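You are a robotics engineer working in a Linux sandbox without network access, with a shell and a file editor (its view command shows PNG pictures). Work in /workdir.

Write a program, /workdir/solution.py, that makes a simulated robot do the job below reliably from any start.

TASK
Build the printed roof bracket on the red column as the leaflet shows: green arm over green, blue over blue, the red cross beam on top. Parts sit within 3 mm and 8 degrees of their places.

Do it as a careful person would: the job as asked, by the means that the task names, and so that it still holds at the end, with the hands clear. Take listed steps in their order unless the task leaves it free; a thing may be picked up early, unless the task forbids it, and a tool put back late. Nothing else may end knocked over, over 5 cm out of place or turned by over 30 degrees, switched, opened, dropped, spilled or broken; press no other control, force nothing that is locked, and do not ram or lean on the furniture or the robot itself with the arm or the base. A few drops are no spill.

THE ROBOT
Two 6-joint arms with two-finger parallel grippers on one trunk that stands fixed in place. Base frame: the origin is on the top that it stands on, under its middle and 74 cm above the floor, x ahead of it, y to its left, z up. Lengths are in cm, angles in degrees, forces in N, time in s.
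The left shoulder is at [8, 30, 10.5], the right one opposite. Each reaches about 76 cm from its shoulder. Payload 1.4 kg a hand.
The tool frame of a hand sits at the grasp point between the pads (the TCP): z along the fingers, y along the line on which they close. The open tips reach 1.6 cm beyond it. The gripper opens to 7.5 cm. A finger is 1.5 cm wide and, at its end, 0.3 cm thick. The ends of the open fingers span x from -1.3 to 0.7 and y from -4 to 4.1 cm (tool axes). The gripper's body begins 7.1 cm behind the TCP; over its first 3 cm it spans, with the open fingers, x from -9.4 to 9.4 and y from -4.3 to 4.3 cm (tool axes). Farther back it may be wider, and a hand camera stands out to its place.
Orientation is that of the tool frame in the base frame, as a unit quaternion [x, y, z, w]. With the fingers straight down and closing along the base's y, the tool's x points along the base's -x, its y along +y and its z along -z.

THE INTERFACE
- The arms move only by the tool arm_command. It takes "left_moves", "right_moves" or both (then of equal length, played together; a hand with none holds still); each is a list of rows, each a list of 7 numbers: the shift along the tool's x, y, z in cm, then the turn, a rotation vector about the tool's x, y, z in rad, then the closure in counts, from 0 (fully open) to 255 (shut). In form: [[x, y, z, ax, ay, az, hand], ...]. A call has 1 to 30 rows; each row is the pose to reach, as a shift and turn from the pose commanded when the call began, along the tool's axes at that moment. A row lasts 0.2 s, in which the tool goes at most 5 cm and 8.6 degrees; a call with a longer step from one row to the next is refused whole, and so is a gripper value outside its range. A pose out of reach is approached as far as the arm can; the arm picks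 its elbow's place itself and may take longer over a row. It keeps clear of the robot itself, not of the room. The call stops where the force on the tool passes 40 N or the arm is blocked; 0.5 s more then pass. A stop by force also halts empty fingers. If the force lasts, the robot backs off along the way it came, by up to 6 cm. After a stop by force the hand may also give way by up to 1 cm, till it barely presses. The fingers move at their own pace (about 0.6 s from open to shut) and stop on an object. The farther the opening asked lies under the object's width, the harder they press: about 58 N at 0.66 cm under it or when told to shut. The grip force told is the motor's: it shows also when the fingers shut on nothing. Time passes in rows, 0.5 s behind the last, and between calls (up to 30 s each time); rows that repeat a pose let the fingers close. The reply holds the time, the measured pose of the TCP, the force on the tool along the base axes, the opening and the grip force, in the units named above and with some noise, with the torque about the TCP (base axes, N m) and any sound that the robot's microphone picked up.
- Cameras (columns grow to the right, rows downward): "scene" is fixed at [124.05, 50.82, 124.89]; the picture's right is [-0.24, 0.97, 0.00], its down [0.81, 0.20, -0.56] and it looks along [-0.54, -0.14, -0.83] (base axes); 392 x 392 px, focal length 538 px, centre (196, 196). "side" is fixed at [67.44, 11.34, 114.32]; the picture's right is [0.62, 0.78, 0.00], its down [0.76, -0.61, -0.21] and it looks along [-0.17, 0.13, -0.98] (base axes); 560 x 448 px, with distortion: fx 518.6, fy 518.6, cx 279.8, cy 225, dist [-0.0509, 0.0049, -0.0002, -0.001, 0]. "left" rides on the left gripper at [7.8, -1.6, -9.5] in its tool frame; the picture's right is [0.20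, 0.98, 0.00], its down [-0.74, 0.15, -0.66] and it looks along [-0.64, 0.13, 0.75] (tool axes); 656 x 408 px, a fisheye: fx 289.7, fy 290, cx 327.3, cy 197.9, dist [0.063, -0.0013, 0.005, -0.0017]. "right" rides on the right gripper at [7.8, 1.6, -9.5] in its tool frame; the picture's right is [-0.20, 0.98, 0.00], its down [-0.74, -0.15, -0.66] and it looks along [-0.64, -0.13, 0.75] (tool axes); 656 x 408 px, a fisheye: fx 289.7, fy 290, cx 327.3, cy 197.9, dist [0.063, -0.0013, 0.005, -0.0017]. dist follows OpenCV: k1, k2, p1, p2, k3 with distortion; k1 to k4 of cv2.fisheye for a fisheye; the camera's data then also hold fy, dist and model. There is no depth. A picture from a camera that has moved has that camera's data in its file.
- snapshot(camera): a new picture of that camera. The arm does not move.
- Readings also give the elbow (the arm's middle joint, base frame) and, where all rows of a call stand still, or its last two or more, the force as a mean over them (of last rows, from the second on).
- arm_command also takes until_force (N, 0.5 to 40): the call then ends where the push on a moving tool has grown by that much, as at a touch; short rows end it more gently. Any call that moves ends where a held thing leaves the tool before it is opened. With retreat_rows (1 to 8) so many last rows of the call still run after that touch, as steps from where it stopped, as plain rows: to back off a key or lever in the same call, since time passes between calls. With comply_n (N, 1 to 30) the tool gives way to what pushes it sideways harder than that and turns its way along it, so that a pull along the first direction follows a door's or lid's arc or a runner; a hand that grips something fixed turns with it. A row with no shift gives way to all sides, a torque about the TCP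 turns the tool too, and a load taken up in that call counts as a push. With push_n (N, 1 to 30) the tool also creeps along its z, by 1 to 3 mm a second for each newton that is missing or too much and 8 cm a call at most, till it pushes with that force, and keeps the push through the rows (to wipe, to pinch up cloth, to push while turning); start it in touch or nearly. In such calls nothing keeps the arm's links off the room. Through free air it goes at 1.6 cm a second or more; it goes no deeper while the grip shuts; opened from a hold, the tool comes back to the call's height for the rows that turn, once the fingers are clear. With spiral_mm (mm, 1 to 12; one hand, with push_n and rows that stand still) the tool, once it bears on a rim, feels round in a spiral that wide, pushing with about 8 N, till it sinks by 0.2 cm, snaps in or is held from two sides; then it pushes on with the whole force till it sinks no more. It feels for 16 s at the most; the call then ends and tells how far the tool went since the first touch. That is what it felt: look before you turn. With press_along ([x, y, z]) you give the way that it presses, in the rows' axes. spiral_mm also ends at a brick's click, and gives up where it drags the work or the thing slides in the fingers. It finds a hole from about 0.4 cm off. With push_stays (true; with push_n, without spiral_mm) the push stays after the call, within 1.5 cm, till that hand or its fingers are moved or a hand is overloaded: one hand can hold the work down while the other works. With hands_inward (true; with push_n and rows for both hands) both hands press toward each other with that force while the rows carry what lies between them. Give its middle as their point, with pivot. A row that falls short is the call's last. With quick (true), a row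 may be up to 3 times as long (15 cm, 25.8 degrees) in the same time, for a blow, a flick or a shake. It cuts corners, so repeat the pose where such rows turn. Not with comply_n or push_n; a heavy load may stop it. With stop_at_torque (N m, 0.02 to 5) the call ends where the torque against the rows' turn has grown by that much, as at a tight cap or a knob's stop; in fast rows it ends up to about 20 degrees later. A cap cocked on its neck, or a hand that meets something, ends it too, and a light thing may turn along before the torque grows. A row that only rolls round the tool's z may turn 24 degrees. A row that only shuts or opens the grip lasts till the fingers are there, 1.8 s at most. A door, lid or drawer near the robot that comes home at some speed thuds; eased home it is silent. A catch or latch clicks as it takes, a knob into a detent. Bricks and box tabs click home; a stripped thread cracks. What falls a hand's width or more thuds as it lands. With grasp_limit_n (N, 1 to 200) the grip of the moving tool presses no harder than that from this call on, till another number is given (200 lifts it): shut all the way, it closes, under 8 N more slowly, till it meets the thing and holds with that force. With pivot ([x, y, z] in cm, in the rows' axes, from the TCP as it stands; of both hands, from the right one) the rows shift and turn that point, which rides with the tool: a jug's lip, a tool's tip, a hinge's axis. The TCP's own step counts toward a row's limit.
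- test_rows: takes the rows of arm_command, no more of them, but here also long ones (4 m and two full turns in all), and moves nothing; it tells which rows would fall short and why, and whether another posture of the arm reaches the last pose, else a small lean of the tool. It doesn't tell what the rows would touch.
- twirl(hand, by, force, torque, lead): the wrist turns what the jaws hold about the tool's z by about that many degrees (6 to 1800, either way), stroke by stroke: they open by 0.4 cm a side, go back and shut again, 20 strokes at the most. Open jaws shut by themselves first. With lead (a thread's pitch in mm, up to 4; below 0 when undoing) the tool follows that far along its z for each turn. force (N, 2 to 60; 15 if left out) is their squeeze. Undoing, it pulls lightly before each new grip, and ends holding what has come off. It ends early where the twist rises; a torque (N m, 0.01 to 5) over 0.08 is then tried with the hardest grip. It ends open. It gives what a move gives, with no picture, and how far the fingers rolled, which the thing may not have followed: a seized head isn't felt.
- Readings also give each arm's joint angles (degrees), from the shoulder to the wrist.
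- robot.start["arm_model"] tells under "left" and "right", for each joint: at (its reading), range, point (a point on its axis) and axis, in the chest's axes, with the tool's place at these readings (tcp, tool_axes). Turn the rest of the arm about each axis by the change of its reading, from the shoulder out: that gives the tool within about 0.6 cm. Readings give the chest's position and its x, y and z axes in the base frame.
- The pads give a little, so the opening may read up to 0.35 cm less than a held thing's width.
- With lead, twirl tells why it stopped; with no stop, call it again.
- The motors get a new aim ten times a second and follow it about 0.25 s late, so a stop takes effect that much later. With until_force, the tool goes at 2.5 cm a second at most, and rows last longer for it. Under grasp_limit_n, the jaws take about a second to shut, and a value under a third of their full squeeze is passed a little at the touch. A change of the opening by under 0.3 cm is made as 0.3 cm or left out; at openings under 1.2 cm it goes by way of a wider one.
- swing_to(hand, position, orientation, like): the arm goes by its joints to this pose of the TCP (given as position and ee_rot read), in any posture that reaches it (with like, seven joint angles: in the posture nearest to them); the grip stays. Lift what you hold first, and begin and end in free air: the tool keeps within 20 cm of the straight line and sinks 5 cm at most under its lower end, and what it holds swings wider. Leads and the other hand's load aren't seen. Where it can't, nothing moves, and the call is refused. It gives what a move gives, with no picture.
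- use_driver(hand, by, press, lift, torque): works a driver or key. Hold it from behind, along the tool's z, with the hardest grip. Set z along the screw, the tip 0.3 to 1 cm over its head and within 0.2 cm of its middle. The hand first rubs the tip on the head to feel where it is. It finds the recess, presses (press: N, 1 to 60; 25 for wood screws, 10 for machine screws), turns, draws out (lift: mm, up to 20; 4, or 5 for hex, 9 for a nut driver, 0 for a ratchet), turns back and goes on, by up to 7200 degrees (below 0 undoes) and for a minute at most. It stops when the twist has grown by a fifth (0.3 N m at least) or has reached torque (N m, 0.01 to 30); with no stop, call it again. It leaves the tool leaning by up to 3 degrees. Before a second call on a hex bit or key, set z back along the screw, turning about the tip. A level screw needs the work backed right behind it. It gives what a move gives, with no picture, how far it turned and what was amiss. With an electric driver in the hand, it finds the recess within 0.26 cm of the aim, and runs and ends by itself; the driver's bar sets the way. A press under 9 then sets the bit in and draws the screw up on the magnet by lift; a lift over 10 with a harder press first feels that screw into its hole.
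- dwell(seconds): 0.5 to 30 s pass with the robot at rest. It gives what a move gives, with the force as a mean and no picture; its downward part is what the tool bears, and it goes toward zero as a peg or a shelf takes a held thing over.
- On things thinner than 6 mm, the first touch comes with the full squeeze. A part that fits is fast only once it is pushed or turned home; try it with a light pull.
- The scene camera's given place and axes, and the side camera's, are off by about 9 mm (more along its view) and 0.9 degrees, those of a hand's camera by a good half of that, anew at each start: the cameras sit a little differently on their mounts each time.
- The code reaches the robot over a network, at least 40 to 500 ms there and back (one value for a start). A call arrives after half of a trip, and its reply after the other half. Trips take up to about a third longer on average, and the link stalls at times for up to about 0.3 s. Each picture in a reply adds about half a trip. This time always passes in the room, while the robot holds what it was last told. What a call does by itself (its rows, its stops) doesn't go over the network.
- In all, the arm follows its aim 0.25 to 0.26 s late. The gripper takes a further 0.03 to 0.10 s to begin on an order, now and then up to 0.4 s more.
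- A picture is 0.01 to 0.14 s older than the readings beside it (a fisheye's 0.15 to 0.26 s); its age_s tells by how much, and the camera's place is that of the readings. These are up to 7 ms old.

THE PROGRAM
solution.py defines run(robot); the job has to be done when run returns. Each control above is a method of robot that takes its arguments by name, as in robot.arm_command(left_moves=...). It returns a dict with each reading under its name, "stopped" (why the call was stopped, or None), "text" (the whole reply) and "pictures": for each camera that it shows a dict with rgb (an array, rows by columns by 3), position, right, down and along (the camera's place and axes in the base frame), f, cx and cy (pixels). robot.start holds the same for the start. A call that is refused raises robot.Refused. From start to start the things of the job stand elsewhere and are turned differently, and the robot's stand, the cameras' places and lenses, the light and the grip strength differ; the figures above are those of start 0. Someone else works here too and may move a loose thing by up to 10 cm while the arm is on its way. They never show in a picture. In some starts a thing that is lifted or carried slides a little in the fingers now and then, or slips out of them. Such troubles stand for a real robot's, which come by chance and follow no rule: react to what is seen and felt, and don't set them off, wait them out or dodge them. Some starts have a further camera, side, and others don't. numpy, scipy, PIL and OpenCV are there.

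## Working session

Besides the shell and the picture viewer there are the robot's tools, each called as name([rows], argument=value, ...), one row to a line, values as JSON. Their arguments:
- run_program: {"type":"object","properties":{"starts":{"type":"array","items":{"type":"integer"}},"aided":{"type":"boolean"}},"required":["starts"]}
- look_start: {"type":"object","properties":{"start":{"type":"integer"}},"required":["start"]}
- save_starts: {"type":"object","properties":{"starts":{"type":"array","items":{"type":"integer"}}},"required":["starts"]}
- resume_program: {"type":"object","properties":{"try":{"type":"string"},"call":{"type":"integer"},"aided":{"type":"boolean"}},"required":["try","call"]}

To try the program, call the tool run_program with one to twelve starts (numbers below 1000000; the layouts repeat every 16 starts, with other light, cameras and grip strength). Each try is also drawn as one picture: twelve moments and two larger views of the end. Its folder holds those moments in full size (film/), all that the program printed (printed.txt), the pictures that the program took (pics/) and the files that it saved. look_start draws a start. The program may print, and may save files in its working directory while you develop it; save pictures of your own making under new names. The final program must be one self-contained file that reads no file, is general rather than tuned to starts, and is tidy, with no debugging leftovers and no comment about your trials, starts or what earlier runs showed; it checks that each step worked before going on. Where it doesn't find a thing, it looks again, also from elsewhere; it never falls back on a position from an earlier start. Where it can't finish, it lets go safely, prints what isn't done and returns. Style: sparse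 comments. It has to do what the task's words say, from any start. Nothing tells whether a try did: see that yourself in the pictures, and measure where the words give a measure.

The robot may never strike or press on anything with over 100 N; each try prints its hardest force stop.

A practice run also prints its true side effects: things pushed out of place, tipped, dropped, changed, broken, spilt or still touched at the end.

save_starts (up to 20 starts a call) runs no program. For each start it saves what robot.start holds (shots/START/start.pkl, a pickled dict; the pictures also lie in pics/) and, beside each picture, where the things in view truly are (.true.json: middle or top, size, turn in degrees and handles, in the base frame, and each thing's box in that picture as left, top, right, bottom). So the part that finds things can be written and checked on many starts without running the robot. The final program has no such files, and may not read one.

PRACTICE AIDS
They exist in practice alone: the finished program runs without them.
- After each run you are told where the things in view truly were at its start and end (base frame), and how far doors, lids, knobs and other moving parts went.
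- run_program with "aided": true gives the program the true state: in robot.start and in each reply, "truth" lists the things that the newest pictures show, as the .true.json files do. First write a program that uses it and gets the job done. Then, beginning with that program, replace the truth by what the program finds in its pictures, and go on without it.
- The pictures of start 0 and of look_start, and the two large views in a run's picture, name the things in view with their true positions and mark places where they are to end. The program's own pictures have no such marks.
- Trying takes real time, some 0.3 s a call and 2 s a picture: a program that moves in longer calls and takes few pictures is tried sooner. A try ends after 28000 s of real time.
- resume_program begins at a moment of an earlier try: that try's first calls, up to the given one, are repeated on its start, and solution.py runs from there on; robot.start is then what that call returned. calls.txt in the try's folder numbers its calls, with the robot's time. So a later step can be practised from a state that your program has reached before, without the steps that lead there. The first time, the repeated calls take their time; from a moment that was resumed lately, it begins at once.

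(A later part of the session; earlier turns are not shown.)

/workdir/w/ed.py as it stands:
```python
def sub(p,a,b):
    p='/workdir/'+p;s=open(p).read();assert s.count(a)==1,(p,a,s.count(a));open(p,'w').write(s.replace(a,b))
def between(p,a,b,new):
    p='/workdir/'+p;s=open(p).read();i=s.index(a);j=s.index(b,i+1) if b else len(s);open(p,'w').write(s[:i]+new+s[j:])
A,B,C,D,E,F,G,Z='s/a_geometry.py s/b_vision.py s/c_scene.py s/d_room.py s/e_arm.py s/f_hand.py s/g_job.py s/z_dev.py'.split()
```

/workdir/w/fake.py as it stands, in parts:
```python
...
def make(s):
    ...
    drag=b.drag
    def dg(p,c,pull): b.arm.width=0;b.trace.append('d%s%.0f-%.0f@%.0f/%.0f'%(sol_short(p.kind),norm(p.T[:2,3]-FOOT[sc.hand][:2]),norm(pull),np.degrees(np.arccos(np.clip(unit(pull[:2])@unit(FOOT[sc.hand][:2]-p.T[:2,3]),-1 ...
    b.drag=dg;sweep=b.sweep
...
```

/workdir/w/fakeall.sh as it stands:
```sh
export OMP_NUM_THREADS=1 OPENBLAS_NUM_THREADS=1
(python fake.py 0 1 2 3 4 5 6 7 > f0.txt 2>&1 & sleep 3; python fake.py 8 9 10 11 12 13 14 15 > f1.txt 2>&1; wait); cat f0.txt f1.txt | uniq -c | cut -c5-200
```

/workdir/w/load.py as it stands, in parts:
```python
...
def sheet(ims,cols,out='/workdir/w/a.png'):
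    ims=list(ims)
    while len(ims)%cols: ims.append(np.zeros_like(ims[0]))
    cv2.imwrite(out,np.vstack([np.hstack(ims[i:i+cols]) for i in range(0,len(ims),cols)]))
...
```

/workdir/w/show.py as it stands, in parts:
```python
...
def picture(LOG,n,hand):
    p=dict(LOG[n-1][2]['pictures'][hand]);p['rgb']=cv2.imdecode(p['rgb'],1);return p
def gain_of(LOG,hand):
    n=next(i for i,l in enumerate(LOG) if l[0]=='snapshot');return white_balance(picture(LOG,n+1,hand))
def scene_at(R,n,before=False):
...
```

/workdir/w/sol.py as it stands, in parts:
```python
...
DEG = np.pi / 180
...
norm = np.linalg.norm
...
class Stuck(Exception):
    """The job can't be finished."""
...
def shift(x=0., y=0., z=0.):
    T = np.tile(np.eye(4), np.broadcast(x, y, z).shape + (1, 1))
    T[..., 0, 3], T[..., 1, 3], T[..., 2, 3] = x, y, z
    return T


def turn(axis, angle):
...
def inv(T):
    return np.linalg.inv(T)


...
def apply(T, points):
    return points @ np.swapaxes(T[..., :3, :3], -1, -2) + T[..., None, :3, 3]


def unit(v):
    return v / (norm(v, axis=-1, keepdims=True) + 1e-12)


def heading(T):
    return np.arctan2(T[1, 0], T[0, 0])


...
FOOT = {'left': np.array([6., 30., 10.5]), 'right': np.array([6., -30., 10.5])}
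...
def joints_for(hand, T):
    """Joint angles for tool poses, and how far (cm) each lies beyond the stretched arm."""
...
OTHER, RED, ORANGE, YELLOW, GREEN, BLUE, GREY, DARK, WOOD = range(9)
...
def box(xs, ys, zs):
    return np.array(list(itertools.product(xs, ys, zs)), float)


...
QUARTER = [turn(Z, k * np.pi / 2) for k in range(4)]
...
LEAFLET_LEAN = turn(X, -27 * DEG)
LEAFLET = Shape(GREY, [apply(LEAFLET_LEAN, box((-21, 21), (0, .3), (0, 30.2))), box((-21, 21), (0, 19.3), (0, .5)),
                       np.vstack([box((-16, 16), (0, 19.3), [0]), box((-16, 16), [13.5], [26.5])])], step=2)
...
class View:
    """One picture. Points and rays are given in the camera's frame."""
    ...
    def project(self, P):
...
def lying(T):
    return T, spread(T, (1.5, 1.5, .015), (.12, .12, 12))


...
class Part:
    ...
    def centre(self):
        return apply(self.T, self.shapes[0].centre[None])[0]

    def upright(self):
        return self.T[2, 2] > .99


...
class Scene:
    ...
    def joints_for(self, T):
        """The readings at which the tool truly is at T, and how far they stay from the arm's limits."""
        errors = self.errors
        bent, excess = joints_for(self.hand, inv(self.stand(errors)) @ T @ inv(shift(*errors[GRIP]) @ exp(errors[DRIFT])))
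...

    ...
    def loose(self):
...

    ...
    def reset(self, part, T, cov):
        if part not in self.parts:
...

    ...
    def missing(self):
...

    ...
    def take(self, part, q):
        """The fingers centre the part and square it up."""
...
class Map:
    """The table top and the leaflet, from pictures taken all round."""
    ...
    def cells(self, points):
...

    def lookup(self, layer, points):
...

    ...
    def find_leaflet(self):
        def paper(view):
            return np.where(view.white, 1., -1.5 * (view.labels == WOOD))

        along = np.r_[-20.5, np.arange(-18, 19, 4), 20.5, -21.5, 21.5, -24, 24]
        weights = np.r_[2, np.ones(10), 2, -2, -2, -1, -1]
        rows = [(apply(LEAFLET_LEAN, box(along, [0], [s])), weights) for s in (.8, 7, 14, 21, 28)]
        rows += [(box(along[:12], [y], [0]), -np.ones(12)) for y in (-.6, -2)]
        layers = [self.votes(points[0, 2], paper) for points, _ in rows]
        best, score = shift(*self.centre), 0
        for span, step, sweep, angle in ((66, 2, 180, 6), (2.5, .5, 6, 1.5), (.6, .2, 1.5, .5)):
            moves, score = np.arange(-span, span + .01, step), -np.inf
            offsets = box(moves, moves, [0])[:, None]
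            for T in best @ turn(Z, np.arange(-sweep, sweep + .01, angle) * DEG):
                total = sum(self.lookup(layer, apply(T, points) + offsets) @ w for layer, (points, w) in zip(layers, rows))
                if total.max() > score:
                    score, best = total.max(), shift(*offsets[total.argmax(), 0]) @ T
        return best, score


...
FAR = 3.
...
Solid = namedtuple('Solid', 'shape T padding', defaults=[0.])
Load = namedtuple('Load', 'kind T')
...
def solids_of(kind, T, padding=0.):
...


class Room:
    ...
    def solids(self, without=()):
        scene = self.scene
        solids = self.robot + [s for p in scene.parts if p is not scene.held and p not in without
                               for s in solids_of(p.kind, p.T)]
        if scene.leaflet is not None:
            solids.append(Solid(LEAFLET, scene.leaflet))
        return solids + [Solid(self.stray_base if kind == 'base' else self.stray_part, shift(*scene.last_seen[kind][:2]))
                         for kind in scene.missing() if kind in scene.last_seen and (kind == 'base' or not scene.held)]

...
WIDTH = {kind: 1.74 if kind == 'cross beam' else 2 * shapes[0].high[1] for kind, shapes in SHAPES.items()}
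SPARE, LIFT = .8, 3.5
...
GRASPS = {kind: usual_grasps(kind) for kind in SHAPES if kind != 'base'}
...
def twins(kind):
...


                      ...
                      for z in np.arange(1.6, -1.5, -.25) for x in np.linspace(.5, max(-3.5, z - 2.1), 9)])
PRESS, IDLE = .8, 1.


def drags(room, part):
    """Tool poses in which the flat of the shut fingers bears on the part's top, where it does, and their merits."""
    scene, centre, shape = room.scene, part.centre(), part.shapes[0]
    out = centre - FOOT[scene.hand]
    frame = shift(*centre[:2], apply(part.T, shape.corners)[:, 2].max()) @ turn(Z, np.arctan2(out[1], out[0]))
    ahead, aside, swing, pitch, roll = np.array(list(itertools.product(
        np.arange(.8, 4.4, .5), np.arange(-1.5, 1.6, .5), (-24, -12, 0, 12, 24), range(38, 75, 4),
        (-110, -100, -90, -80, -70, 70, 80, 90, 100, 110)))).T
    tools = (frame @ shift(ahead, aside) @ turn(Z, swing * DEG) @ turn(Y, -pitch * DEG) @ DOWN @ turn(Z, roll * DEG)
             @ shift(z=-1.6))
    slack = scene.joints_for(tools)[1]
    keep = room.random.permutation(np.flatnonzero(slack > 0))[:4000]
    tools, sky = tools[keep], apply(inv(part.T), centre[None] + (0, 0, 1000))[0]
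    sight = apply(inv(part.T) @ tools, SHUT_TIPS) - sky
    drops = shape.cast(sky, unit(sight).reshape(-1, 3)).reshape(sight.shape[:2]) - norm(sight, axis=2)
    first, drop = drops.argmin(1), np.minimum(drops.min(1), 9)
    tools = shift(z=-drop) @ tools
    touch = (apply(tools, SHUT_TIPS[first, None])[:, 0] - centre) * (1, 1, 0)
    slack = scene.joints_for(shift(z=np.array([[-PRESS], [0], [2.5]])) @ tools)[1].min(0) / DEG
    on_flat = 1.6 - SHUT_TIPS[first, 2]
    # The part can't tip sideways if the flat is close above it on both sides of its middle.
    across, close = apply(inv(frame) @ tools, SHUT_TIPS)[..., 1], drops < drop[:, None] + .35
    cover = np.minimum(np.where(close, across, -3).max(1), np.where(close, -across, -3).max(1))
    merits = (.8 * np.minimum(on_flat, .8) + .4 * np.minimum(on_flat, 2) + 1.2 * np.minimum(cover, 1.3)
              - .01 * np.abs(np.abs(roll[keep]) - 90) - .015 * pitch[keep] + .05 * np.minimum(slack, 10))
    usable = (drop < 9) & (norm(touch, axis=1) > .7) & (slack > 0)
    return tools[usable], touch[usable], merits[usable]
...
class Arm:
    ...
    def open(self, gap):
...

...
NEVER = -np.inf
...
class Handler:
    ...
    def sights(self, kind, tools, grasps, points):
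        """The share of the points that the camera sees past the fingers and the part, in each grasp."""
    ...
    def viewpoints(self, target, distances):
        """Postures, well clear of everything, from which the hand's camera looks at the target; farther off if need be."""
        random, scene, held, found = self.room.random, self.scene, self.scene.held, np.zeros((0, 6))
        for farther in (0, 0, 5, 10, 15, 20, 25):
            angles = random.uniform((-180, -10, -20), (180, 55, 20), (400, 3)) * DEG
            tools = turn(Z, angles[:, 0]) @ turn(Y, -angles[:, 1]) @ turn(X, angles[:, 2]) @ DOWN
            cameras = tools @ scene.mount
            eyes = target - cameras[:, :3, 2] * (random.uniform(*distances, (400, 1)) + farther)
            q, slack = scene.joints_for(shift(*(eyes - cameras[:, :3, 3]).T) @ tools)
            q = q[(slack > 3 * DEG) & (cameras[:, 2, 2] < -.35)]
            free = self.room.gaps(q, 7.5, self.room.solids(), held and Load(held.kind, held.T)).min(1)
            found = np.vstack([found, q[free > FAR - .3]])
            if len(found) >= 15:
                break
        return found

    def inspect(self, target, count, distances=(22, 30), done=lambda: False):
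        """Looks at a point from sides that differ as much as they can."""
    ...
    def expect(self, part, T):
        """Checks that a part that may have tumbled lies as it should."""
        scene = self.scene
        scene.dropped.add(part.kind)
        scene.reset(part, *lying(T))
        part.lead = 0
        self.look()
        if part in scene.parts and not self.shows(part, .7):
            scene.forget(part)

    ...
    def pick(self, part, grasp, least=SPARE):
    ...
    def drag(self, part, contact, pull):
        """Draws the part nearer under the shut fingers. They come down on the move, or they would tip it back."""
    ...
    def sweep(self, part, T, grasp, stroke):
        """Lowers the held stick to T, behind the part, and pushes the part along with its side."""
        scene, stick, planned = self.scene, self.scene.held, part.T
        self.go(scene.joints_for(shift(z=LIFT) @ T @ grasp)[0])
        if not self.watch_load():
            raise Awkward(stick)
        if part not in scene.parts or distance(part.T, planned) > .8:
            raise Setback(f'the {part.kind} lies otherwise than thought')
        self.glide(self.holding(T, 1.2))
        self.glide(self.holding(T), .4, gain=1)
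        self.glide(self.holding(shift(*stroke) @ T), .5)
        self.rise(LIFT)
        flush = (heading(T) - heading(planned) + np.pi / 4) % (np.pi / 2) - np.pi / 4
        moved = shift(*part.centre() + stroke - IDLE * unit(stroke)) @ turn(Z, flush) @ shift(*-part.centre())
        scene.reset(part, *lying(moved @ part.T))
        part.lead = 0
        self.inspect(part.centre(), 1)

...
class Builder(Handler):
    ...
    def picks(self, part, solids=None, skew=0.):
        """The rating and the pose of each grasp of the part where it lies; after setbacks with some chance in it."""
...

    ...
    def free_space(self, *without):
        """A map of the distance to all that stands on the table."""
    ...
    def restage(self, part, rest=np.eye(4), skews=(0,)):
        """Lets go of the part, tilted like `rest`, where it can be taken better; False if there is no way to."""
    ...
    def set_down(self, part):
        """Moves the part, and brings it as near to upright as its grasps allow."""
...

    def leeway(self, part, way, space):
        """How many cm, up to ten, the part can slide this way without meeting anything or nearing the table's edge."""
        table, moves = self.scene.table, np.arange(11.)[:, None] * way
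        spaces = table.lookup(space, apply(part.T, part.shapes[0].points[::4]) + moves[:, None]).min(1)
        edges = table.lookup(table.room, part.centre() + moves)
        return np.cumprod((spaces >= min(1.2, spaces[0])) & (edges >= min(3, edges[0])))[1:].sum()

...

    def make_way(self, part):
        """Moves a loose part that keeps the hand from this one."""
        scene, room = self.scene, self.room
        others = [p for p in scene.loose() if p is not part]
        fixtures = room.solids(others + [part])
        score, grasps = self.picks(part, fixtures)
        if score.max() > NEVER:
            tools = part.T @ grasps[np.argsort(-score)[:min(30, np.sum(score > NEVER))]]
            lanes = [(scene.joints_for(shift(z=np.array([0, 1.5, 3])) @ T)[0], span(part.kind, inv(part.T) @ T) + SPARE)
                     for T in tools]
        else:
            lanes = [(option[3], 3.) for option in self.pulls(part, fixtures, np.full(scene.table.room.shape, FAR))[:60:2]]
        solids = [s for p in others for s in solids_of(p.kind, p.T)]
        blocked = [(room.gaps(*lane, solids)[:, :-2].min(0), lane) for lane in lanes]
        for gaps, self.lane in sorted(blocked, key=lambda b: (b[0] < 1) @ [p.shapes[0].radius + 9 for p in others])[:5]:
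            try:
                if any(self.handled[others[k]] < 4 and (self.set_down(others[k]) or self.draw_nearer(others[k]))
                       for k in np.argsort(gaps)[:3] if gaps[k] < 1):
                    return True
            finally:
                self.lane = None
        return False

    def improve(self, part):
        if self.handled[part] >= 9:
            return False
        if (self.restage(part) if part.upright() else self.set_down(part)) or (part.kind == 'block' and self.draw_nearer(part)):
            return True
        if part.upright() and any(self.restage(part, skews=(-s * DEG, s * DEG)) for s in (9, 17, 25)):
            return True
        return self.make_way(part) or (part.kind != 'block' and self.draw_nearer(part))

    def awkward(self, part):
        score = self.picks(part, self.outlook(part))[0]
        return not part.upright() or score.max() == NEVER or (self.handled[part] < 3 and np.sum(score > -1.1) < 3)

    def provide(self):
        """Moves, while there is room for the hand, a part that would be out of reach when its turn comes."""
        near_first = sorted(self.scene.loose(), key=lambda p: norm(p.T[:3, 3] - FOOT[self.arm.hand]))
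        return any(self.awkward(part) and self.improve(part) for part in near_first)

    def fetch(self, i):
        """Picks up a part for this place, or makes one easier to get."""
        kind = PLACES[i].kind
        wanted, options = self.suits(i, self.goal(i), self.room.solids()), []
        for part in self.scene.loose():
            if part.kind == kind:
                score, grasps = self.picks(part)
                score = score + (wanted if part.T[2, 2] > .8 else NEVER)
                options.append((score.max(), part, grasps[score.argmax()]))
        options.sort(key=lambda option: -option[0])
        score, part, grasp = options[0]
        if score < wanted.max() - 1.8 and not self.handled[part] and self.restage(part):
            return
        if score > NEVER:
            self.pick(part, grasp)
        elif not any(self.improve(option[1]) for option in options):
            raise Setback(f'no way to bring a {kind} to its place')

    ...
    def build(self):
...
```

```bash
cd /workdir/w && cat > e8.py <<'E'
from ed import *
sub(C,'''                total = sum(self.lookup(layer, apply(T, points) + offsets) @ w for layer, (points, w) in zip(layers, rows))
''','''                total = sum(self.lookup(layer, apply(T, points) + offsets) @ w for layer, (points, w) in zip(layers, rows))
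                total *= (self.lookup(self.room, apply(T, box((-12, 0, 12), [-6], [0])) + offsets) > 0).sum(1) > 1
''')
E
python e8.py; cat > lf1.py <<'E'
from show import *
S=pickle.load(open('surveys.pkl','rb'))
def survey_map(run):
    st,LOG,ST,tr,h=S[run];R=(st,LOG,ST,None,h);g=gain_of(LOG,h)
    sc=scene_at(R,ST[11][0] if ST[11][0]<=len(LOG) else ST[10][0])[0];sc=scene_at(R,ST[10][0])[0]
    views=[(View(picture(LOG,s[0],h),g),s[1]) for s in ST[:11]]
    return Map(sc,views),tr
if __name__=='__main__':
  for run in (sys.argv[1:] or S):
    m,tr=survey_map(run);T,score=m.find_leaflet()
    true=shift(*tr['centre'][:2])@turn(Z,tr['yaw']*DEG);e=inv(T)@true
    print(run,'score %.0f'%score,e[:2,3],'%.1f'%(heading(e)/DEG),flush=True)
E
python lf1.py
```

```text
014_start0 score 87 [0.28 8.2 ] -0.0
014_start1 score 71 [0.35 9.3 ] -0.5
014_start2 score 63 [-27.93 -46.88] 96.0
014_start3 score 96 [ 0.67 10.1 ] 1.0
014_start4 score 85 [0.68 8.53] 0.0
014_start5 score 70 [0.6  9.35] 1.5
014_start6 score 82 [0.05 9.31] -0.0
014_start7 score 71 [-0.17  9.12] 1.5
014_start8 score 77 [0.46 9.04] -0.0
014_start9 score 78 [-0.28 10.23] 1.0
015_start0 score 86 [0.64 8.34] 0.5
015_start14 score 80 [0.16 9.33] 0.0
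015_start15 score 76 [0.18 9.34] 0.5
015_start3 score 97 [0.42 9.96] -0.0
015_start5 score 70 [0.54 9.49] 1.0
015_start6 score 82 [0.11 9.3 ] 0.5
015_start7 score 72 [-0.17  9.12] 1.5
015_start9 score 78 [-0.28 10.23] 1.0
016_start14 score 78 [0.69 9.35] 2.0
016_start2 score 60 [-22.67 -46.63] 95.0
016_start4 score 85 [0.68 8.53] 0.0
016_start5 score 59 [-21.65 -49.73] 89.5
016_start7 score 71 [-0.09  9.4 ] 1.0
016_start9 score 78 [-0.36 10.13] -1.0
017_start17 score 69 [0.04 9.44] 0.5
017_start18 score 53 [-22.65 -46.3 ] 94.5
017_start19 score 99 [0.47 9.96] 0.5
017_start21 score 72 [0.48 9.34] 0.5
017_start23 score 73 [-0.29  9.12] 0.5
017_start25 score 62 [-34.44 -46.74] 95.0
017_start26 score 98 [-0.24  8.49] -0.5
017_start28 score 78 [-0.33  8.84] -0.5
017_start29 score 84 [1.3  9.68] 0.5
017_start30 score 80 [0.51 9.47] 0.5
018_start18 score 55 [-20.51 -46.67] 96.0
018_start21 score 61 [-19.59 -49.71] 90.0
018_start25 score 75 [ 0.4  10.05] -0.5
018_start30 score 78 [0.36 9.33] 0.5
```

```bash
cd /workdir/w && cat > lf2.py <<'E'
from lf1 import *
m,tr=survey_map(sys.argv[1]);ims=[]
true=shift(*tr['centre'][:2])@turn(Z,tr['yaw']*DEG)@shift(y=-9.6)
for v,tc in m.views:
    im=np.ascontiguousarray(np.clip(v.image,0,255).astype(np.uint8)[:,:,::-1])
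    P=apply(tc@true@LEAFLET_LEAN,np.vstack([box(np.arange(-21,21.1,2),[0],[0,29.7]),box([-21,21],[0],np.arange(0,30,2))]))
    for (x,y),z in zip(v.project(P),P[:,2]):
        if z>0: cv2.circle(im,(int(x),int(y)),2,(255,0,255),-1)
    ims.append(cv2.resize(im,None,fx=.6,fy=.6,interpolation=cv2.INTER_AREA))
st=S[sys.argv[1]][0];im=np.zeros_like(ims[0]);s=cv2.resize(st['pictures']['scene']['rgb'][:,:,::-1],(im.shape[0],)*2);im[:,:im.shape[0]]=s;ims.append(im)
sheet(ims,3)
E
python lf2.py 018_start18
```

```text
(no output)
```

View /workdir/w/a.png

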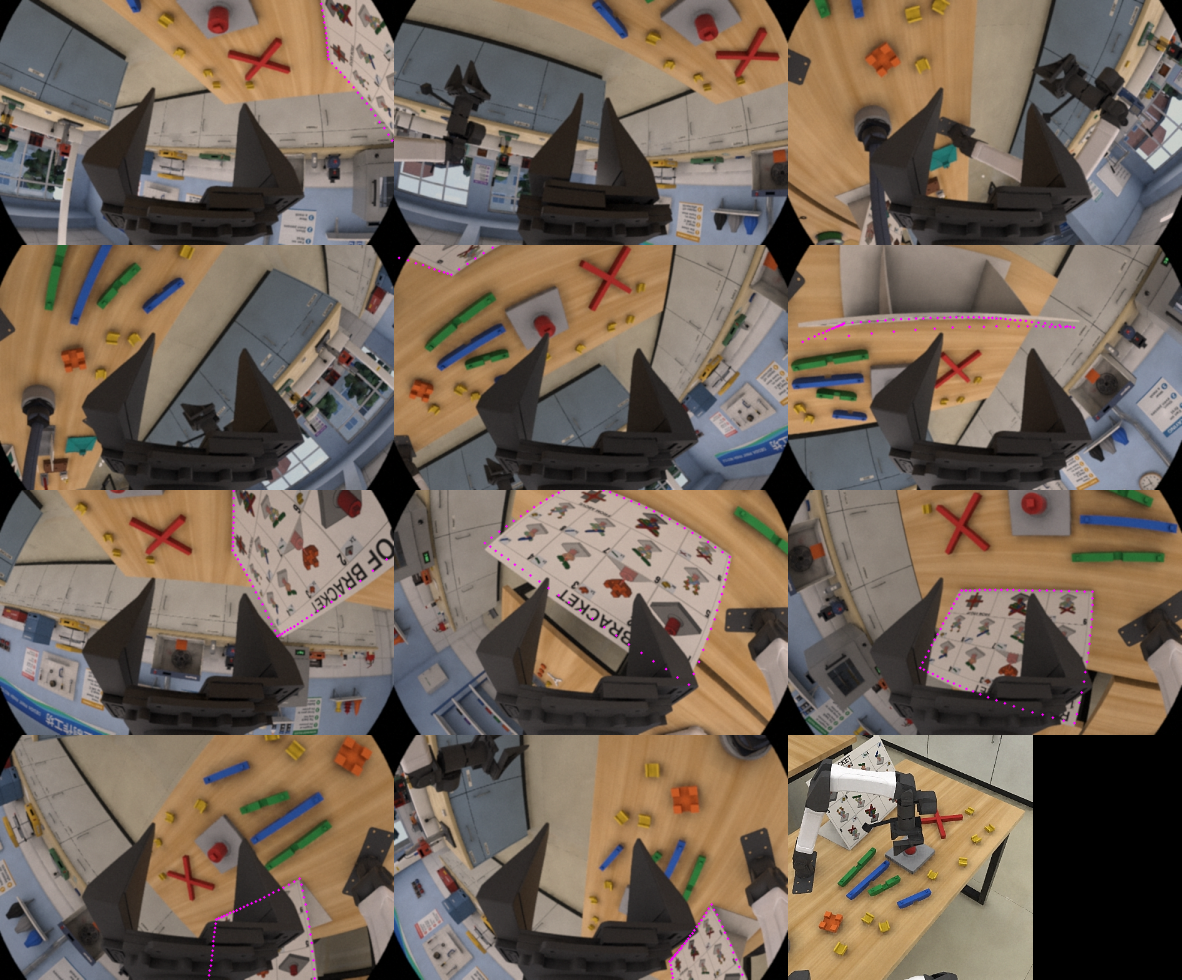

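```bash
cd /workdir/w && cat > lf3.py <<'E'
from lf1 import *
ims=[]
for run in S:
    m,tr=survey_map(run)
    hull=cv2.fillConvexPoly(np.zeros(m.room.shape,np.uint8),cv2.convexHull(cv2.findNonZero((m.room>0).astype(np.uint8))),1)
    true=shift(*tr['centre'][:2])@turn(Z,tr['yaw']*DEG)@shift(y=-9.6)
    ys=np.arange(-10,30.);print(run,[ys[m.lookup(hull,apply(true,box([x],ys,[0])))>0].max(initial=-99) for x in (-15,0,15)],end='; ')
    if run[:3] in('017','018'):
        im=cv2.cvtColor((hull*80+(m.room>0)*120).astype(np.uint8),cv2.COLOR_GRAY2BGR)
        cv2.polylines(im,[m.cells(apply(true,np.array([[-21,0,0],[21,0,0],[21,19,0],[-21,19,0.]])))],True,(0,0,255));ims.append(im[::-1,:][30:310,60:340])
sheet(ims,5)
E
python lf3.py
```

```text
014_start0 [np.float64(29.0), np.float64(29.0), np.float64(29.0)]; 014_start1 [np.float64(29.0), np.float64(29.0), np.float64(29.0)]; 014_start2 [np.float64(29.0), np.float64(29.0), np.float64(29.0)]; 014_start3 [np.float64(29.0), np.float64(29.0), np.float64(29.0)]; 014_start4 [np.float64(29.0), np.float64(29.0), np.float64(29.0)]; 014_start5 [np.float64(29.0), np.float64(29.0), np.float64(29.0)]; 014_start6 [np.float64(29.0), np.float64(29.0), np.float64(29.0)]; 014_start7 [np.float64(29.0), np.float64(29.0), np.float64(29.0)]; 014_start8 [np.float64(29.0), np.float64(29.0), np.float64(29.0)]; 014_start9 [np.float64(29.0), np.float64(29.0), np.float64(29.0)]; 015_start0 [np.float64(29.0), np.float64(29.0), np.float64(29.0)]; 015_start14 [np.float64(29.0), np.float64(29.0), np.float64(29.0)]; 015_start15 [np.float64(29.0), np.float64(29.0), np.float64(29.0)]; 015_start3 [np.float64(29.0), np.float64(29.0), np.float64(29.0)]; 015_start5 [np.float64(29.0), np.float64(29.0), np.float64(29.0)]; 015_start6 [np.float64(29.0), np.float64(29.0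), np.float64(29.0)]; 015_start7 [np.float64(29.0), np.float64(29.0), np.float64(29.0)]; 015_start9 [np.float64(29.0), np.float64(29.0), np.float64(29.0)]; 016_start14 [np.float64(29.0), np.float64(29.0), np.float64(29.0)]; 016_start2 [np.float64(29.0), np.float64(29.0), np.float64(29.0)]; 016_start4 [np.float64(29.0), np.float64(29.0), np.float64(29.0)]; 016_start5 [np.float64(29.0), np.float64(29.0), np.float64(29.0)]; 016_start7 [np.float64(29.0), np.float64(29.0), np.float64(29.0)]; 016_start9 [np.float64(29.0), np.float64(29.0), np.float64(29.0)]; 017_start17 [np.float64(29.0), np.float64(29.0), np.float64(29.0)]; 017_start18 [np.float64(29.0), np.float64(29.0), np.float64(29.0)]; 017_start19 [np.float64(29.0), np.float64(29.0), np.float64(29.0)]; 017_start21 [np.float64(29.0), np.float64(29.0), np.float64(29.0)]; 017_start23 [np.float64(29.0), np.float64(29.0), np.float64(29.0)]; 017_start25 [np.float64(29.0), np.float64(29.0), np.float64(29.0)]; 017_start26 [np.float64(29.0), np.float64(29.0), np.float64(29.0)]; 017_start28 [np.float64(29.0), np.float64(29.0), np.float64(29.0)]; 017_start29 [np.float64(29.0), np.float64(29.0), np.float64(29.0)]; 017_start30 [np.float64(29.0), np.float64(29.0), np.float64(29.0)]; 018_start18 [np.float64(29.0), np.float64(29.0), np.float64(29.0)]; 018_start21 [np.float64(29.0), np.float64(29.0), np.float64(29.0)]; 018_start25 [np.float64(29.0), np.float64(29.0), np.float64(29.0)]; 018_start30 [np.float64(29.0), np.float64(29.0), np.float64(29.0)]; 
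```

View /workdir/w/a.png

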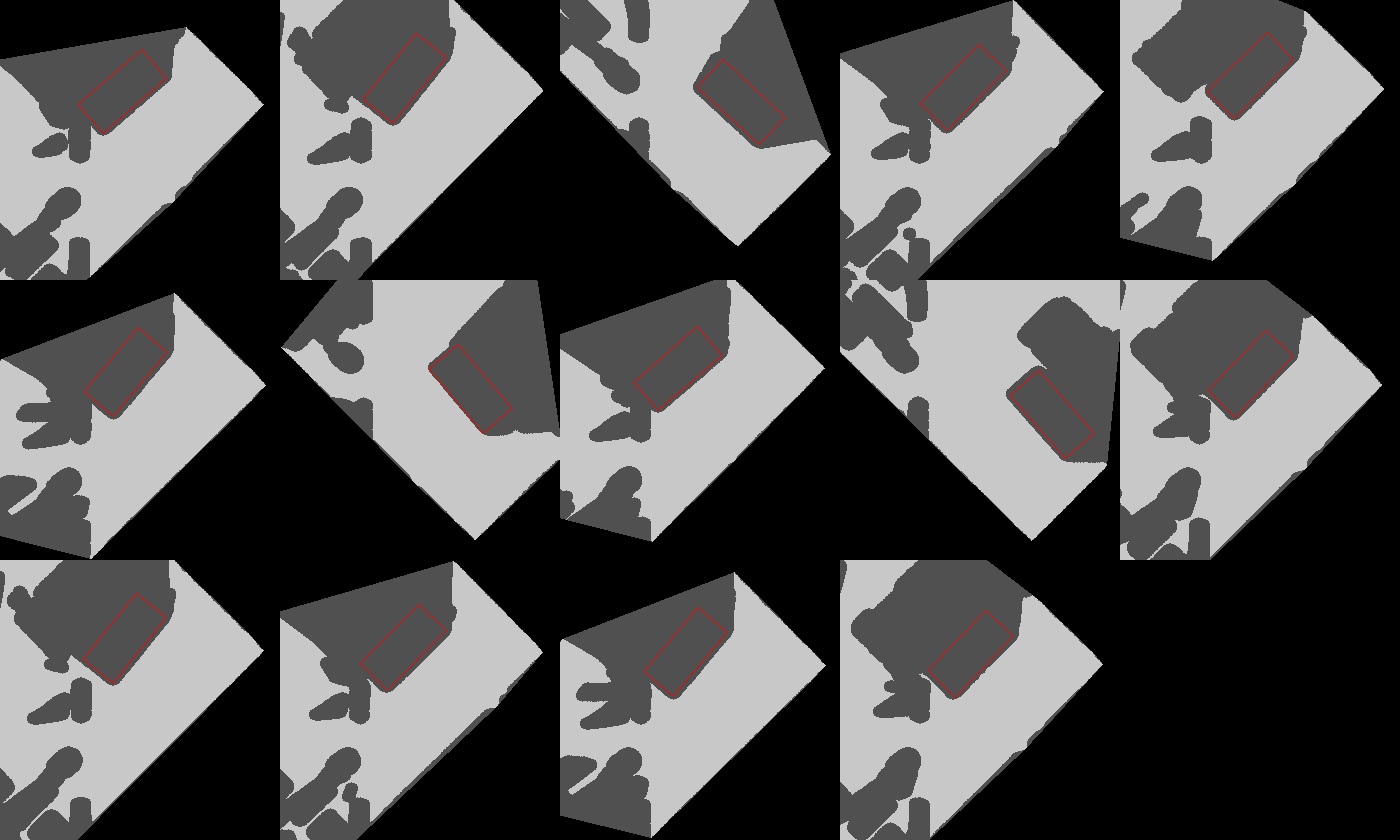

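```bash
cd /workdir/w && cat > e8.py <<'E'
from ed import *
sub(C,'''                total *= (self.lookup(self.room, apply(T, box((-12, 0, 12), [-6], [0])) + offsets) > 0).sum(1) > 1
''','''                total *= self.lookup(outline, apply(T, box((-15, 15), (0, 14), [0])) + offsets).min(1)
''')
sub(C,'''        best, score = shift(*self.centre), 0
''','''        top = (self.room > 0).astype(np.uint8)
        outline = cv2.fillConvexPoly(top, cv2.convexHull(cv2.findNonZero(top)), 1)
        best, score = shift(*self.centre), 0
''')
E
python e8.py; cat > lf4.py <<'E'
from lf1 import *
import inspect
src=inspect.getsource(Map.find_leaflet).replace("                if total.max() > score","                if EXCL is not None: total *= norm(T[:3,3]+offsets[:,0]-EXCL,axis=1)>12\n                if total.max() > score")
import textwrap;ns=dict(vars(sol));exec(textwrap.dedent(src),ns)
for run in S:
    m,tr=survey_map(run);ns['EXCL']=None;T,score=ns['find_leaflet'](m);ns['EXCL']=T[:3,3];T2,s2=ns['find_leaflet'](m)
    true=shift(*tr['centre'][:2])@turn(Z,tr['yaw']*DEG);e=inv(T)@true
    print(run[1:].replace('_start','/'),'%.0f/%.0f'%(score,s2),e[:2,3].round(1),'%.0f'%(heading(e)/DEG),end=' | ',flush=True)
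E
python lf4.py
```

```text
14/0 87/53 [0.3 8.2] -0 | 14/1 71/47 [0.4 9.3] -0 | 14/2 69/48 [0.3 9.6] -1 | 14/3 96/56 [ 0.7 10.1] 1 | 14/4 85/50 [0.7 8.5] 0 | 14/5 70/47 [0.6 9.4] 1 | 14/6 82/47 [0.1 9.3] -0 | 14/7 71/48 [-0.2  9.1] 1 | 14/8 77/47 [0.5 9. ] -0 | 14/9 78/47 [-0.3 10.2] 1 | 15/0 86/47 [0.6 8.3] 0 | 15/14 80/46 [0.2 9.3] 0 | 15/15 76/46 [0.2 9.3] 0 | 15/3 97/54 [ 0.4 10. ] -0 | 15/5 70/46 [0.5 9.5] 1 | 15/6 82/45 [0.1 9.3] 1 | 15/7 72/48 [-0.2  9.1] 1 | 15/9 78/48 [-0.3 10.2] 1 | 16/14 78/46 [0.7 9.3] 2 | 16/2 70/48 [-0.1  9.6] -2 | 16/4 85/46 [0.7 8.5] 0 | 16/5 70/47 [0.5 9.5] 1 | 16/7 71/47 [-0.1  9.4] 1 | 16/9 78/47 [-0.4 10.1] -1 | 17/17 69/46 [0.  9.4] 0 | 17/18 70/42 [-0.4  9.7] -1 | 17/19 99/55 [ 0.5 10. ] 0 | 17/21 72/48 [0.5 9.3] 1 | 17/23 73/50 [-0.3  9.1] 1 | 17/25 75/48 [-0.4 10.1] -1 | 17/26 98/49 [-0.2  8.5] -0 | 17/28 78/47 [-0.3  8.8] -0 | 17/29 84/55 [1.3 9.7] 0 | 17/30 80/46 [0.5 9.5] 0 | 18/18 71/42 [-0.2  9.6] -0 | 18/21 73/48 [0.5 9.3] 1 | 18/25 75/48 [ 0.4 10. ] -0 | 18/30 78/47 [0.4 9.3] 0 | 
```

```bash
cd /workdir/w && cat > e9.py <<'E'
from ed import *
between(G,"    def leeway(self, part, way, space):","    def make_way(self, part):",'''    def leeway(self, part, way, space, most):
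        """How many cm the part can slide this way without meeting anything or nearing the table's edge."""
        table, moves = self.scene.table, np.outer(range(most + 1), way)
        spaces = table.lookup(space, apply(part.T, part.shapes[0].points[::4]) + moves[:, None]).min(1)
        edges = table.lookup(table.room, part.centre() + moves)
        return np.cumprod((spaces >= min(1.2, spaces[0])) & (edges >= min(4, edges[0])))[1:].sum()

    def remoteness(self, part):
        return norm((part.centre() - FOOT[self.arm.hand])[:2])

    def ease(self, part, solids):
        """From 3, for a part that is easy to take, down to below 0 for one out of reach."""
        return min(np.sum(self.picks(part, solids)[0] > -1.6), 9) / 3 - .5 * max(self.remoteness(part) - 61, 0)

    def sweeps(self, part, stick, grasps):
        """Ways to push the part to an easier place with the side of a stick: merit, grasp, stick's pose and stroke."""
        scene, room, kind = self.scene, self.room, stick.kind
        solids, space, options = room.solids([part, stick]), self.free_space(part, stick), []
        now, own = self.ease(part, solids), solids_of(part.kind, part.T)
        for angle in np.arange(0, 360, 7.5) * DEG if now < 2 else ():
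            frame, strokes = shift(*part.centre()[:2], .5) @ turn(Z, angle), []
            way, leeway = frame[:3, 0], self.leeway(part, frame[:3, 0], space, 12)
            behind = IDLE + WIDTH[kind] / 2 - apply(inv(frame) @ part.T, part.shapes[0].corners)[:, 0].min()
            moves = shift(*np.vstack([np.outer((LIFT, LIFT / 2), (0, 0, 1)), np.outer(range(leeway + IDLE + 1), way)]).T)
            for side in QUARTER[1::2] if leeway > 1 else ():
                T = frame @ shift(-behind) @ side @ shift(3 - stick.shapes[0].high[0])
                q, slack = scene.joints_for(moves[:, None] @ T @ grasps)
                reach = np.cumprod(slack > 2 * DEG, 0).sum(0) + np.minimum(slack.min(0), .2)
                for k in np.argsort(-reach)[:min(5, np.sum(reach > 4.5 + IDLE))]:
                    gaps = room.gaps(q[:, k], WIDTH[kind], own + solids, Load(kind, inv(grasps[k])))
                    gaps[3:, :len(own)] = FAR
                    clear = (gaps[:, :-1].min(1) > .7) & (gaps[:, -1] > .3) & (slack[:, k] > 2 * DEG)
                    strokes.append((np.cumprod(clear).sum() - 3 - IDLE, min(slack[:4, k].min() / (10 * DEG), 1), k, T))
            longest = max((stroke[0] for stroke in strokes), default=0)
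            for length in {n for n in (longest, 2 * longest // 3, longest // 3) if n > 1}:
                gain = self.ease(Part(part.kind, pushed(part, length * way)), solids) - now
                options += [(gain + .5 * comfort, k, T, (length + IDLE) * way)
                            for most, comfort, k, T in strokes if most >= length and gain > .7]
        return sorted(options, key=lambda option: -option[0])

    def rake(self, part):
        """Takes a long part by its end, and sweeps this one and any like it to where they can be taken."""
        scene, options = self.scene, []
        for stick in scene.loose():
            if stick is not part and stick.shapes[0].high[0] > 10 and stick.upright():
                (holds, grasps), (poses, merits) = self.picks(stick), GRASPS[stick.kind]
                ends = np.flatnonzero((holds > NEVER) & (poses[:, 0, 3] < -7) & (poses[:, 0, 2] > 0))
                turned = (twins(stick.kind)[:, None] @ poses[ends]).reshape(-1, 4, 4)
                worths = holds + merits + 1.5 * (stick.kind == 'cross beam')
                options += [(worth + worths[ends[k % len(ends)]], stick, grasps[ends[k % len(ends)]])
                            for worth, k, _, _ in (self.sweeps(part, stick, turned) if len(ends) else ())]
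        if not options:
            return False
        _, stick, grasp = max(options, key=lambda option: option[0])
        self.handled[part] += 1
        self.pick(stick, grasp)
        for _ in range(10):
            grasps = twins(stick.kind) @ inv(stick.T)
            options = [(*option, p) for p in scene.loose() if p is part or (p.kind == 'block' and self.awkward(p))
                       for option in self.sweeps(p, stick, grasps)[:1]]
            if not options or scene.missing():
                break
            _, k, T, stroke, nearest = min(options, key=lambda option: self.remoteness(option[-1]))
            self.sweep(nearest, T, grasps[k], stroke)
        return True

    def pulls(self, part, solids, space):
        """Ways to draw the part nearer under the fingers: their merit, the tool's pose, the pull and the postures."""
        scene, room = self.scene, self.room

        def clearance(q):
            return (room.gaps(q, 0, solids) - np.r_[np.ones(len(solids)), .4, .4]).min(1)

        tools, touches, merits = drags(room, part)
        gaps = clearance(scene.joints_for(tools)[0]) if len(tools) else np.zeros(0)
        inward, options = unit((FOOT[scene.hand] - part.centre()) * (1, 1, 0)), []
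        for angle in np.array([0, -10, 10, -20, 20]) * DEG:
            way = turn(Z, angle)[:3, :3] @ inward
            behind, aside = -touches @ way, norm(np.cross(touches, way), axis=1)
            worth = merits + np.minimum(behind, 1.3) - aside + .4 * np.minimum(gaps, 1.5) - .5 * abs(angle)
            best = [k for k in np.argsort(-worth) if gaps[k] > 0 and behind[k] > .7 and aside[k] < .7][:80]
            if not best:
                continue
            q, slack = scene.joints_for(shift(*np.outer(way, range(1, 6)))[:, None] @ tools[best])
            clear = (clearance(q.reshape(-1, 6)).reshape(slack.shape) > 0) & (slack > 0)
            steps = np.minimum(np.cumprod(clear, 0).sum(0), self.leeway(part, way, space, 5))
            options += [(worth[k] + .3 * n * np.cos(angle), tools[k], n * way, q[:n, column])
                        for column, (k, n) in enumerate(zip(best, steps)) if n >= 2]
        return sorted(options, key=lambda option: -option[0])

    def draw_nearer(self, part):
        options = self.pulls(part, self.room.solids([part]), self.free_space(part))
        if options:
            self.handled[part] += 1
            self.drag(part, *options[0][1:3])
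        return bool(options)

''')
between(G,"    def improve(self, part):","    def awkward(self, part):",'''    def improve(self, parts):
        """Applies the gentlest remedy that makes one of the parts easier to take."""
        remedies = (lambda p: self.restage(p) if p.upright() else self.set_down(p),
                    self.rake,
                    lambda p: p.kind == 'block' and self.remoteness(p) > 60 and self.draw_nearer(p),
                    lambda p: p.upright() and any(self.restage(p, skews=(-s * DEG, s * DEG)) for s in (9, 17, 25)),
                    self.make_way,
                    self.draw_nearer)
        return any(self.handled[part] < 9 and remedy(part) for remedy in remedies for part in parts)

''')
sub(G,'''        near_first = sorted(self.scene.loose(), key=lambda p: norm(p.T[:3, 3] - FOOT[self.arm.hand]))
        return any(self.awkward(part) and self.improve(part) for part in near_first)
''','''        return self.improve(sorted(filter(self.awkward, self.scene.loose()), key=self.remoteness))
''')
sub(G,"elif not any(self.improve(option[1]) for option in options):","elif not self.improve([option[1] for option in options]):")
sub(D,"PRESS, IDLE = .8, 1.","PRESS, IDLE = .8, 1")
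sub(D,"solids.append(Solid(LEAFLET, scene.leaflet))","solids.append(Solid(LEAFLET, scene.leaflet, .5))")
sub(D,'''def drags(room, part):''','''def pushed(part, move):
    """The part's pose after a flat face has pushed it along."""
    flush = (np.arctan2(move[1], move[0]) - heading(part.T) + np.pi / 4) % (np.pi / 2) - np.pi / 4
    return shift(*part.centre() + move) @ turn(Z, flush) @ shift(*-part.centre()) @ part.T


def drags(room, part):''')
between(F,"        flush = (heading(T)","        part.lead = 0\n        self.inspect","        scene.reset(part, *lying(pushed(part, stroke - IDLE * unit(stroke))))\n")
between(F,"            cameras = tools @ scene.mount\n            eyes","            free = self.room.gaps(q, 7.5",'''            # A load hides the middle of the picture.
            aims = unit(random.normal(size=(400, 3)) * (.5, .4, 0) * bool(held) + (0, 0, 1))
            cameras = tools @ scene.mount
            sight = (cameras[:, :3, :3] * aims[:, None]).sum(2)
            eyes = target - sight * (random.uniform(*distances, (400, 1)) + farther)
            tools = shift(*(eyes - cameras[:, :3, 3]).T) @ tools
            q, slack = scene.joints_for(tools)
            usable = (slack > 3 * DEG) & (sight[:, 2] < -.35)
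            if held and usable.any():
                grasps = [inv(held.T)] * usable.sum()
                usable[usable] = self.sights(held.kind, tools[usable], grasps, target + box((-2, 2), (-2, 2), (-1, 1))) == 1
            q = q[usable]
''')
E
python e9.py && export OMP_NUM_THREADS=1 && bash fakeall.sh
```

```text
Still running in the background as job /tmp/bash_jobs.1000/9d62bbbbeb7b (pid 8657).
```

```bash
cd /workdir/w && cat f0.txt f1.txt | uniq -c | cut -c5-220
```

```text
  1 0 B* B* dB65-5@0/46 CB SW61>58/5 SW69>67/4 SW67>62/9 B* CB SW62>54/10 SW54>53/3 B* C SG SB B B B B LG LB B B B B CB calls 369 rows 2647 t52
  1 1 B* B* B* B* B* B* CB SW69>64/6 B* C SG SB B B B B LG LB B B B B CB calls 365 rows 2508 t43
  1 2 B* B* CB SW68>59/13 SW59>54/7 SW73>71/10 SW71>69/5 SW69>67/6 SW67>59/10 B* B* B* B* dB76-5@20/74 LG SW71>70/7 CB SW70>67/4 SW67>65/3 B~ C SG SB B B B B LG LB B B B B CB calls 453 rows 3222 t67
  1 3 B* B* B* B* C SG SB B B B B LG LB B B B B CB calls 298 rows 2033 t25
  1 4 B* B* CB SW51>53/3 CB SW62>59/5 SW70>67/8 SW67>64/5 SW73>69/11 SW69>64/7 B* CB SW64>62/3 dB62-5@0/42 B* CB SW64>58/11 SW58>51/8 B* C SG SB B B B B LG LB B B B B CB calls 440 rows 3259 t79
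  1 5 B* B* CB SW66>54/13 SW54>53/3 B* CB SW70>60/13 SW60>55/7 SW76>74/7 B* CB SW74>72/11 SW72>68/13 SW68>57/13 SW57>56/3 C SG SB B B B B LG LB B B B B CB calls 400 rows 3005 t59
  1 6 B* B* B* B* B* B* C SG SB B B B B LG LB B B* B B* B B CB* CB calls 373 rows 2469 t37
  1 7 B* CB* CB SW69>57/13 B* C SG SB B B B B LG LB B B B B CB calls 305 rows 2180 t30
 25 no way to bring a block to its place
  1 STUCK too many setbacks
  1 8 B* B* B* B* CB* B* B* CB SW69>64/11 SW64>60/7 C SG SB B B B B LG LB B B B calls 334 rows 2459 t384
 25 no way to bring a block to its place
  1 STUCK too many setbacks
  1 9 B* CB* B* CB SW75>74/6 SW74>72/5 SW72>70/5 SW70>68/5 CB SW68>65/5 SW65>64/4 SW64>61/5 C SG SB B B B B LG LB B B B calls 319 rows 2295 t371
  1 10 B* C SG SB B B B B LG LB B B B B* B CB calls 268 rows 1738 t13
  1 11 B* C SG SB B B B B LG LB B B B B CB calls 253 rows 1727 t19
  1 12 B* CB SW67>59/12 SW59>50/11 B* C SG SB B B B B LG LB B B B B CB calls 296 rows 2097 t28
  1 13 B* CB SW66>63/4 B* C SG SB B B B B LG LB B B B B CB calls 290 rows 1961 t25
```

```bash
cd /workdir/w; cat /tmp/bash_jobs.1000/9d62bbbbeb7b/rc 2>/dev/null; pgrep -af fake.py; tail -n 3 f1.txt | cut -c1-220; cat p1.py | head -30
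```

```text
0
STUCK too many setbacks
14 B* B* B* CB SW74>72/6 CB SW72>70/5 SW70>68/4 CB SW68>66/6 SW66>64/5 SW64>61/5 C SG SB B B B B LG LB B B B calls 327 rows 2396 t360
15 B* CB* LG SW61>61/3 B* CB SW65>56/10 B* C SG SB B B B B LG LB B B B B CB calls 342 rows 2439 t40
from load import *
def true_scene(s):
    tr=truth_of(s);base=[T for k,T in tr if k=='base'][0];h='left' if base[1,3]>0 else 'right';o='right' if h=='left' else 'left'
    st=pickle.load(open(f'/workdir/shots/{s}/start.pkl','rb'))
    sc=Scene(h,inv(read_pose(st,h))@camera_pose(st['pictures'][h]))
    for k,T in tr:
        if k=='leaflet': sc.leaflet=T@shift(y=-9.65)
        else: sc.reset(Part(k,T),*lying(T))
    return sc,Room(sc,o,read_joints(st,o)),base
if __name__=='__main__':
  print({k:g.poses.shape[:2] for k,g in GRASPS.items()})
  for s in range(16):
    t=time.time();sc,room,base=true_scene(s)
    st=lambda n,skip=None:[x for i,p in enumerate(PLACES[:n]) if i!=skip for x in solids_of(p.kind,base@p.pose)]
    fixed=room.solids(sc.loose());W=[]
    for i,p in enumerate(PLACES):
        n=7 if 3<=i<7 else 13 if 9<=i<13 else i
        W.append(rate_grasps(room,p.kind,base@p.pose,fixed+st(n,i)).max(0)+GRASPS[p.kind].merits)
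    print(s,'place',' '.join('%.1f'%w.max() for w in W))
    order={p.kind:i for i,p in enumerate(PLACES)};out=[]
    for p in sorted(sc.loose(),key=lambda p:order[p.kind]):
        r=norm(p.T[:2,3]-FOOT[sc.hand][:2])
        if p.kind=='block':
            gone=[o for o in sc.loose() if order[o.kind]<3]
            a=rate_grasps(room,p.kind,p.T,room.solids([p])).max(0);b=rate_grasps(room,p.kind,p.T,room.solids([p]+gone)+st(7)).max(0)
            c=rate_grasps(room,p.kind,p.T,room.solids([o for o in sc.loose() if o.kind!='cross beam'])+st(13)).max(0)
            out.append('b%d:%s%s%s/%d%d'%(r,*['n' if x.max()>-9 else '-' for x in(a,b,c)],sum((b+W[i]).max()>-9 for i in range(3,7)),sum((c+W[i]).max()>-9 for i in range(9,13))))
        else:
            i=order[p.kind];gone=[o for o in sc.loose() if order[o.kind]<=i]
            a=rate_grasps(room,p.kind,p.T,room.solids([p])).max(0);b=rate_grasps(room,p.kind,p.T,room.solids(gone)+st(i)).max(0)
```

```bash
cd /workdir/w && cat > plan_view.py <<'E'
from fake import *
def top_view(b,s=7):
    sc=b.scene;im=np.full((95*s,100*s,3),255,np.uint8);f=FOOT[sc.hand]
    px=lambda P:np.c_[(P[:,0]+5)*s,(f[1]+45-P[:,1])*s].astype(np.int32)
    col={RED:(0,0,200),ORANGE:(0,120,255),YELLOW:(0,190,220),GREEN:(0,160,0),BLUE:(220,80,0),GREY:(170,170,170),OTHER:(90,90,90)}
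    for r in (50,60,70): cv2.circle(im,tuple(map(int,px(f[None])[0])),r*s,(220,220,220),1)
    for so in b.room.solids()[1:]:
        for pc in so.shape.pieces: cv2.fillConvexPoly(im,cv2.convexHull(px(apply(so.T,pc))),col[so.shape.colour])
    return im
def until_fetch(b):
    def stop(i): raise Stuck('provided')
    b.fetch=stop
    try: b.build()
    except Stuck: pass
if __name__=='__main__':
    ims=[]
    for s in map(int,sys.argv[1:]):
        b=make(s);ims.append(top_view(b,5));until_fetch(b);ims.append(top_view(b,5));print(s,' '.join(b.trace))
        for p in b.scene.loose():
            if b.awkward(p):
                sol_=b.room.solids([p]);print('  ',p.kind,p.T[:2,3],'r%.1f'%b.remoteness(p),'yaw',(heading(p.T)-np.arctan2(*(p.T[:2,3]-FOOT[b.arm.hand][:2])[::-1]))//DEG,'ease %.1f'%b.ease(p,sol_),'free',np.sum(b.picks(p,[])[0]>NEVER),'pulls',len(b.pulls(p,sol_,b.free_space(p))),'handled',b.handled[p])
    sheet(ims[::2]+ims[1::2],len(ims)//2)
E
OMP_NUM_THREADS=1 python plan_view.py 8 9 14
```

```text
8 B* B* B* B* CB* B* B* CB SW69>64/11 SW64>60/7
   block [63.45 47.89] r60.2 yaw 125.0 ease 0.0 free 2 pulls 0 handled 1
9 B* CB* B* CB SW75>74/6 SW74>72/5 SW72>70/5 SW70>68/5 CB SW68>65/5 SW65>64/4 SW64>61/5
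   block [60.6  56.73] r60.8 yaw -139.0 ease 0.0 free 1 pulls 0 handled 2
14 B* B* B* CB SW74>72/6 CB SW72>70/5 SW70>68/4 CB SW68>66/6 SW66>64/5 SW64>61/5
   block [62.27 54.2 ] r61.3 yaw -54.0 ease -0.1 free 1 pulls 0 handled 3
```

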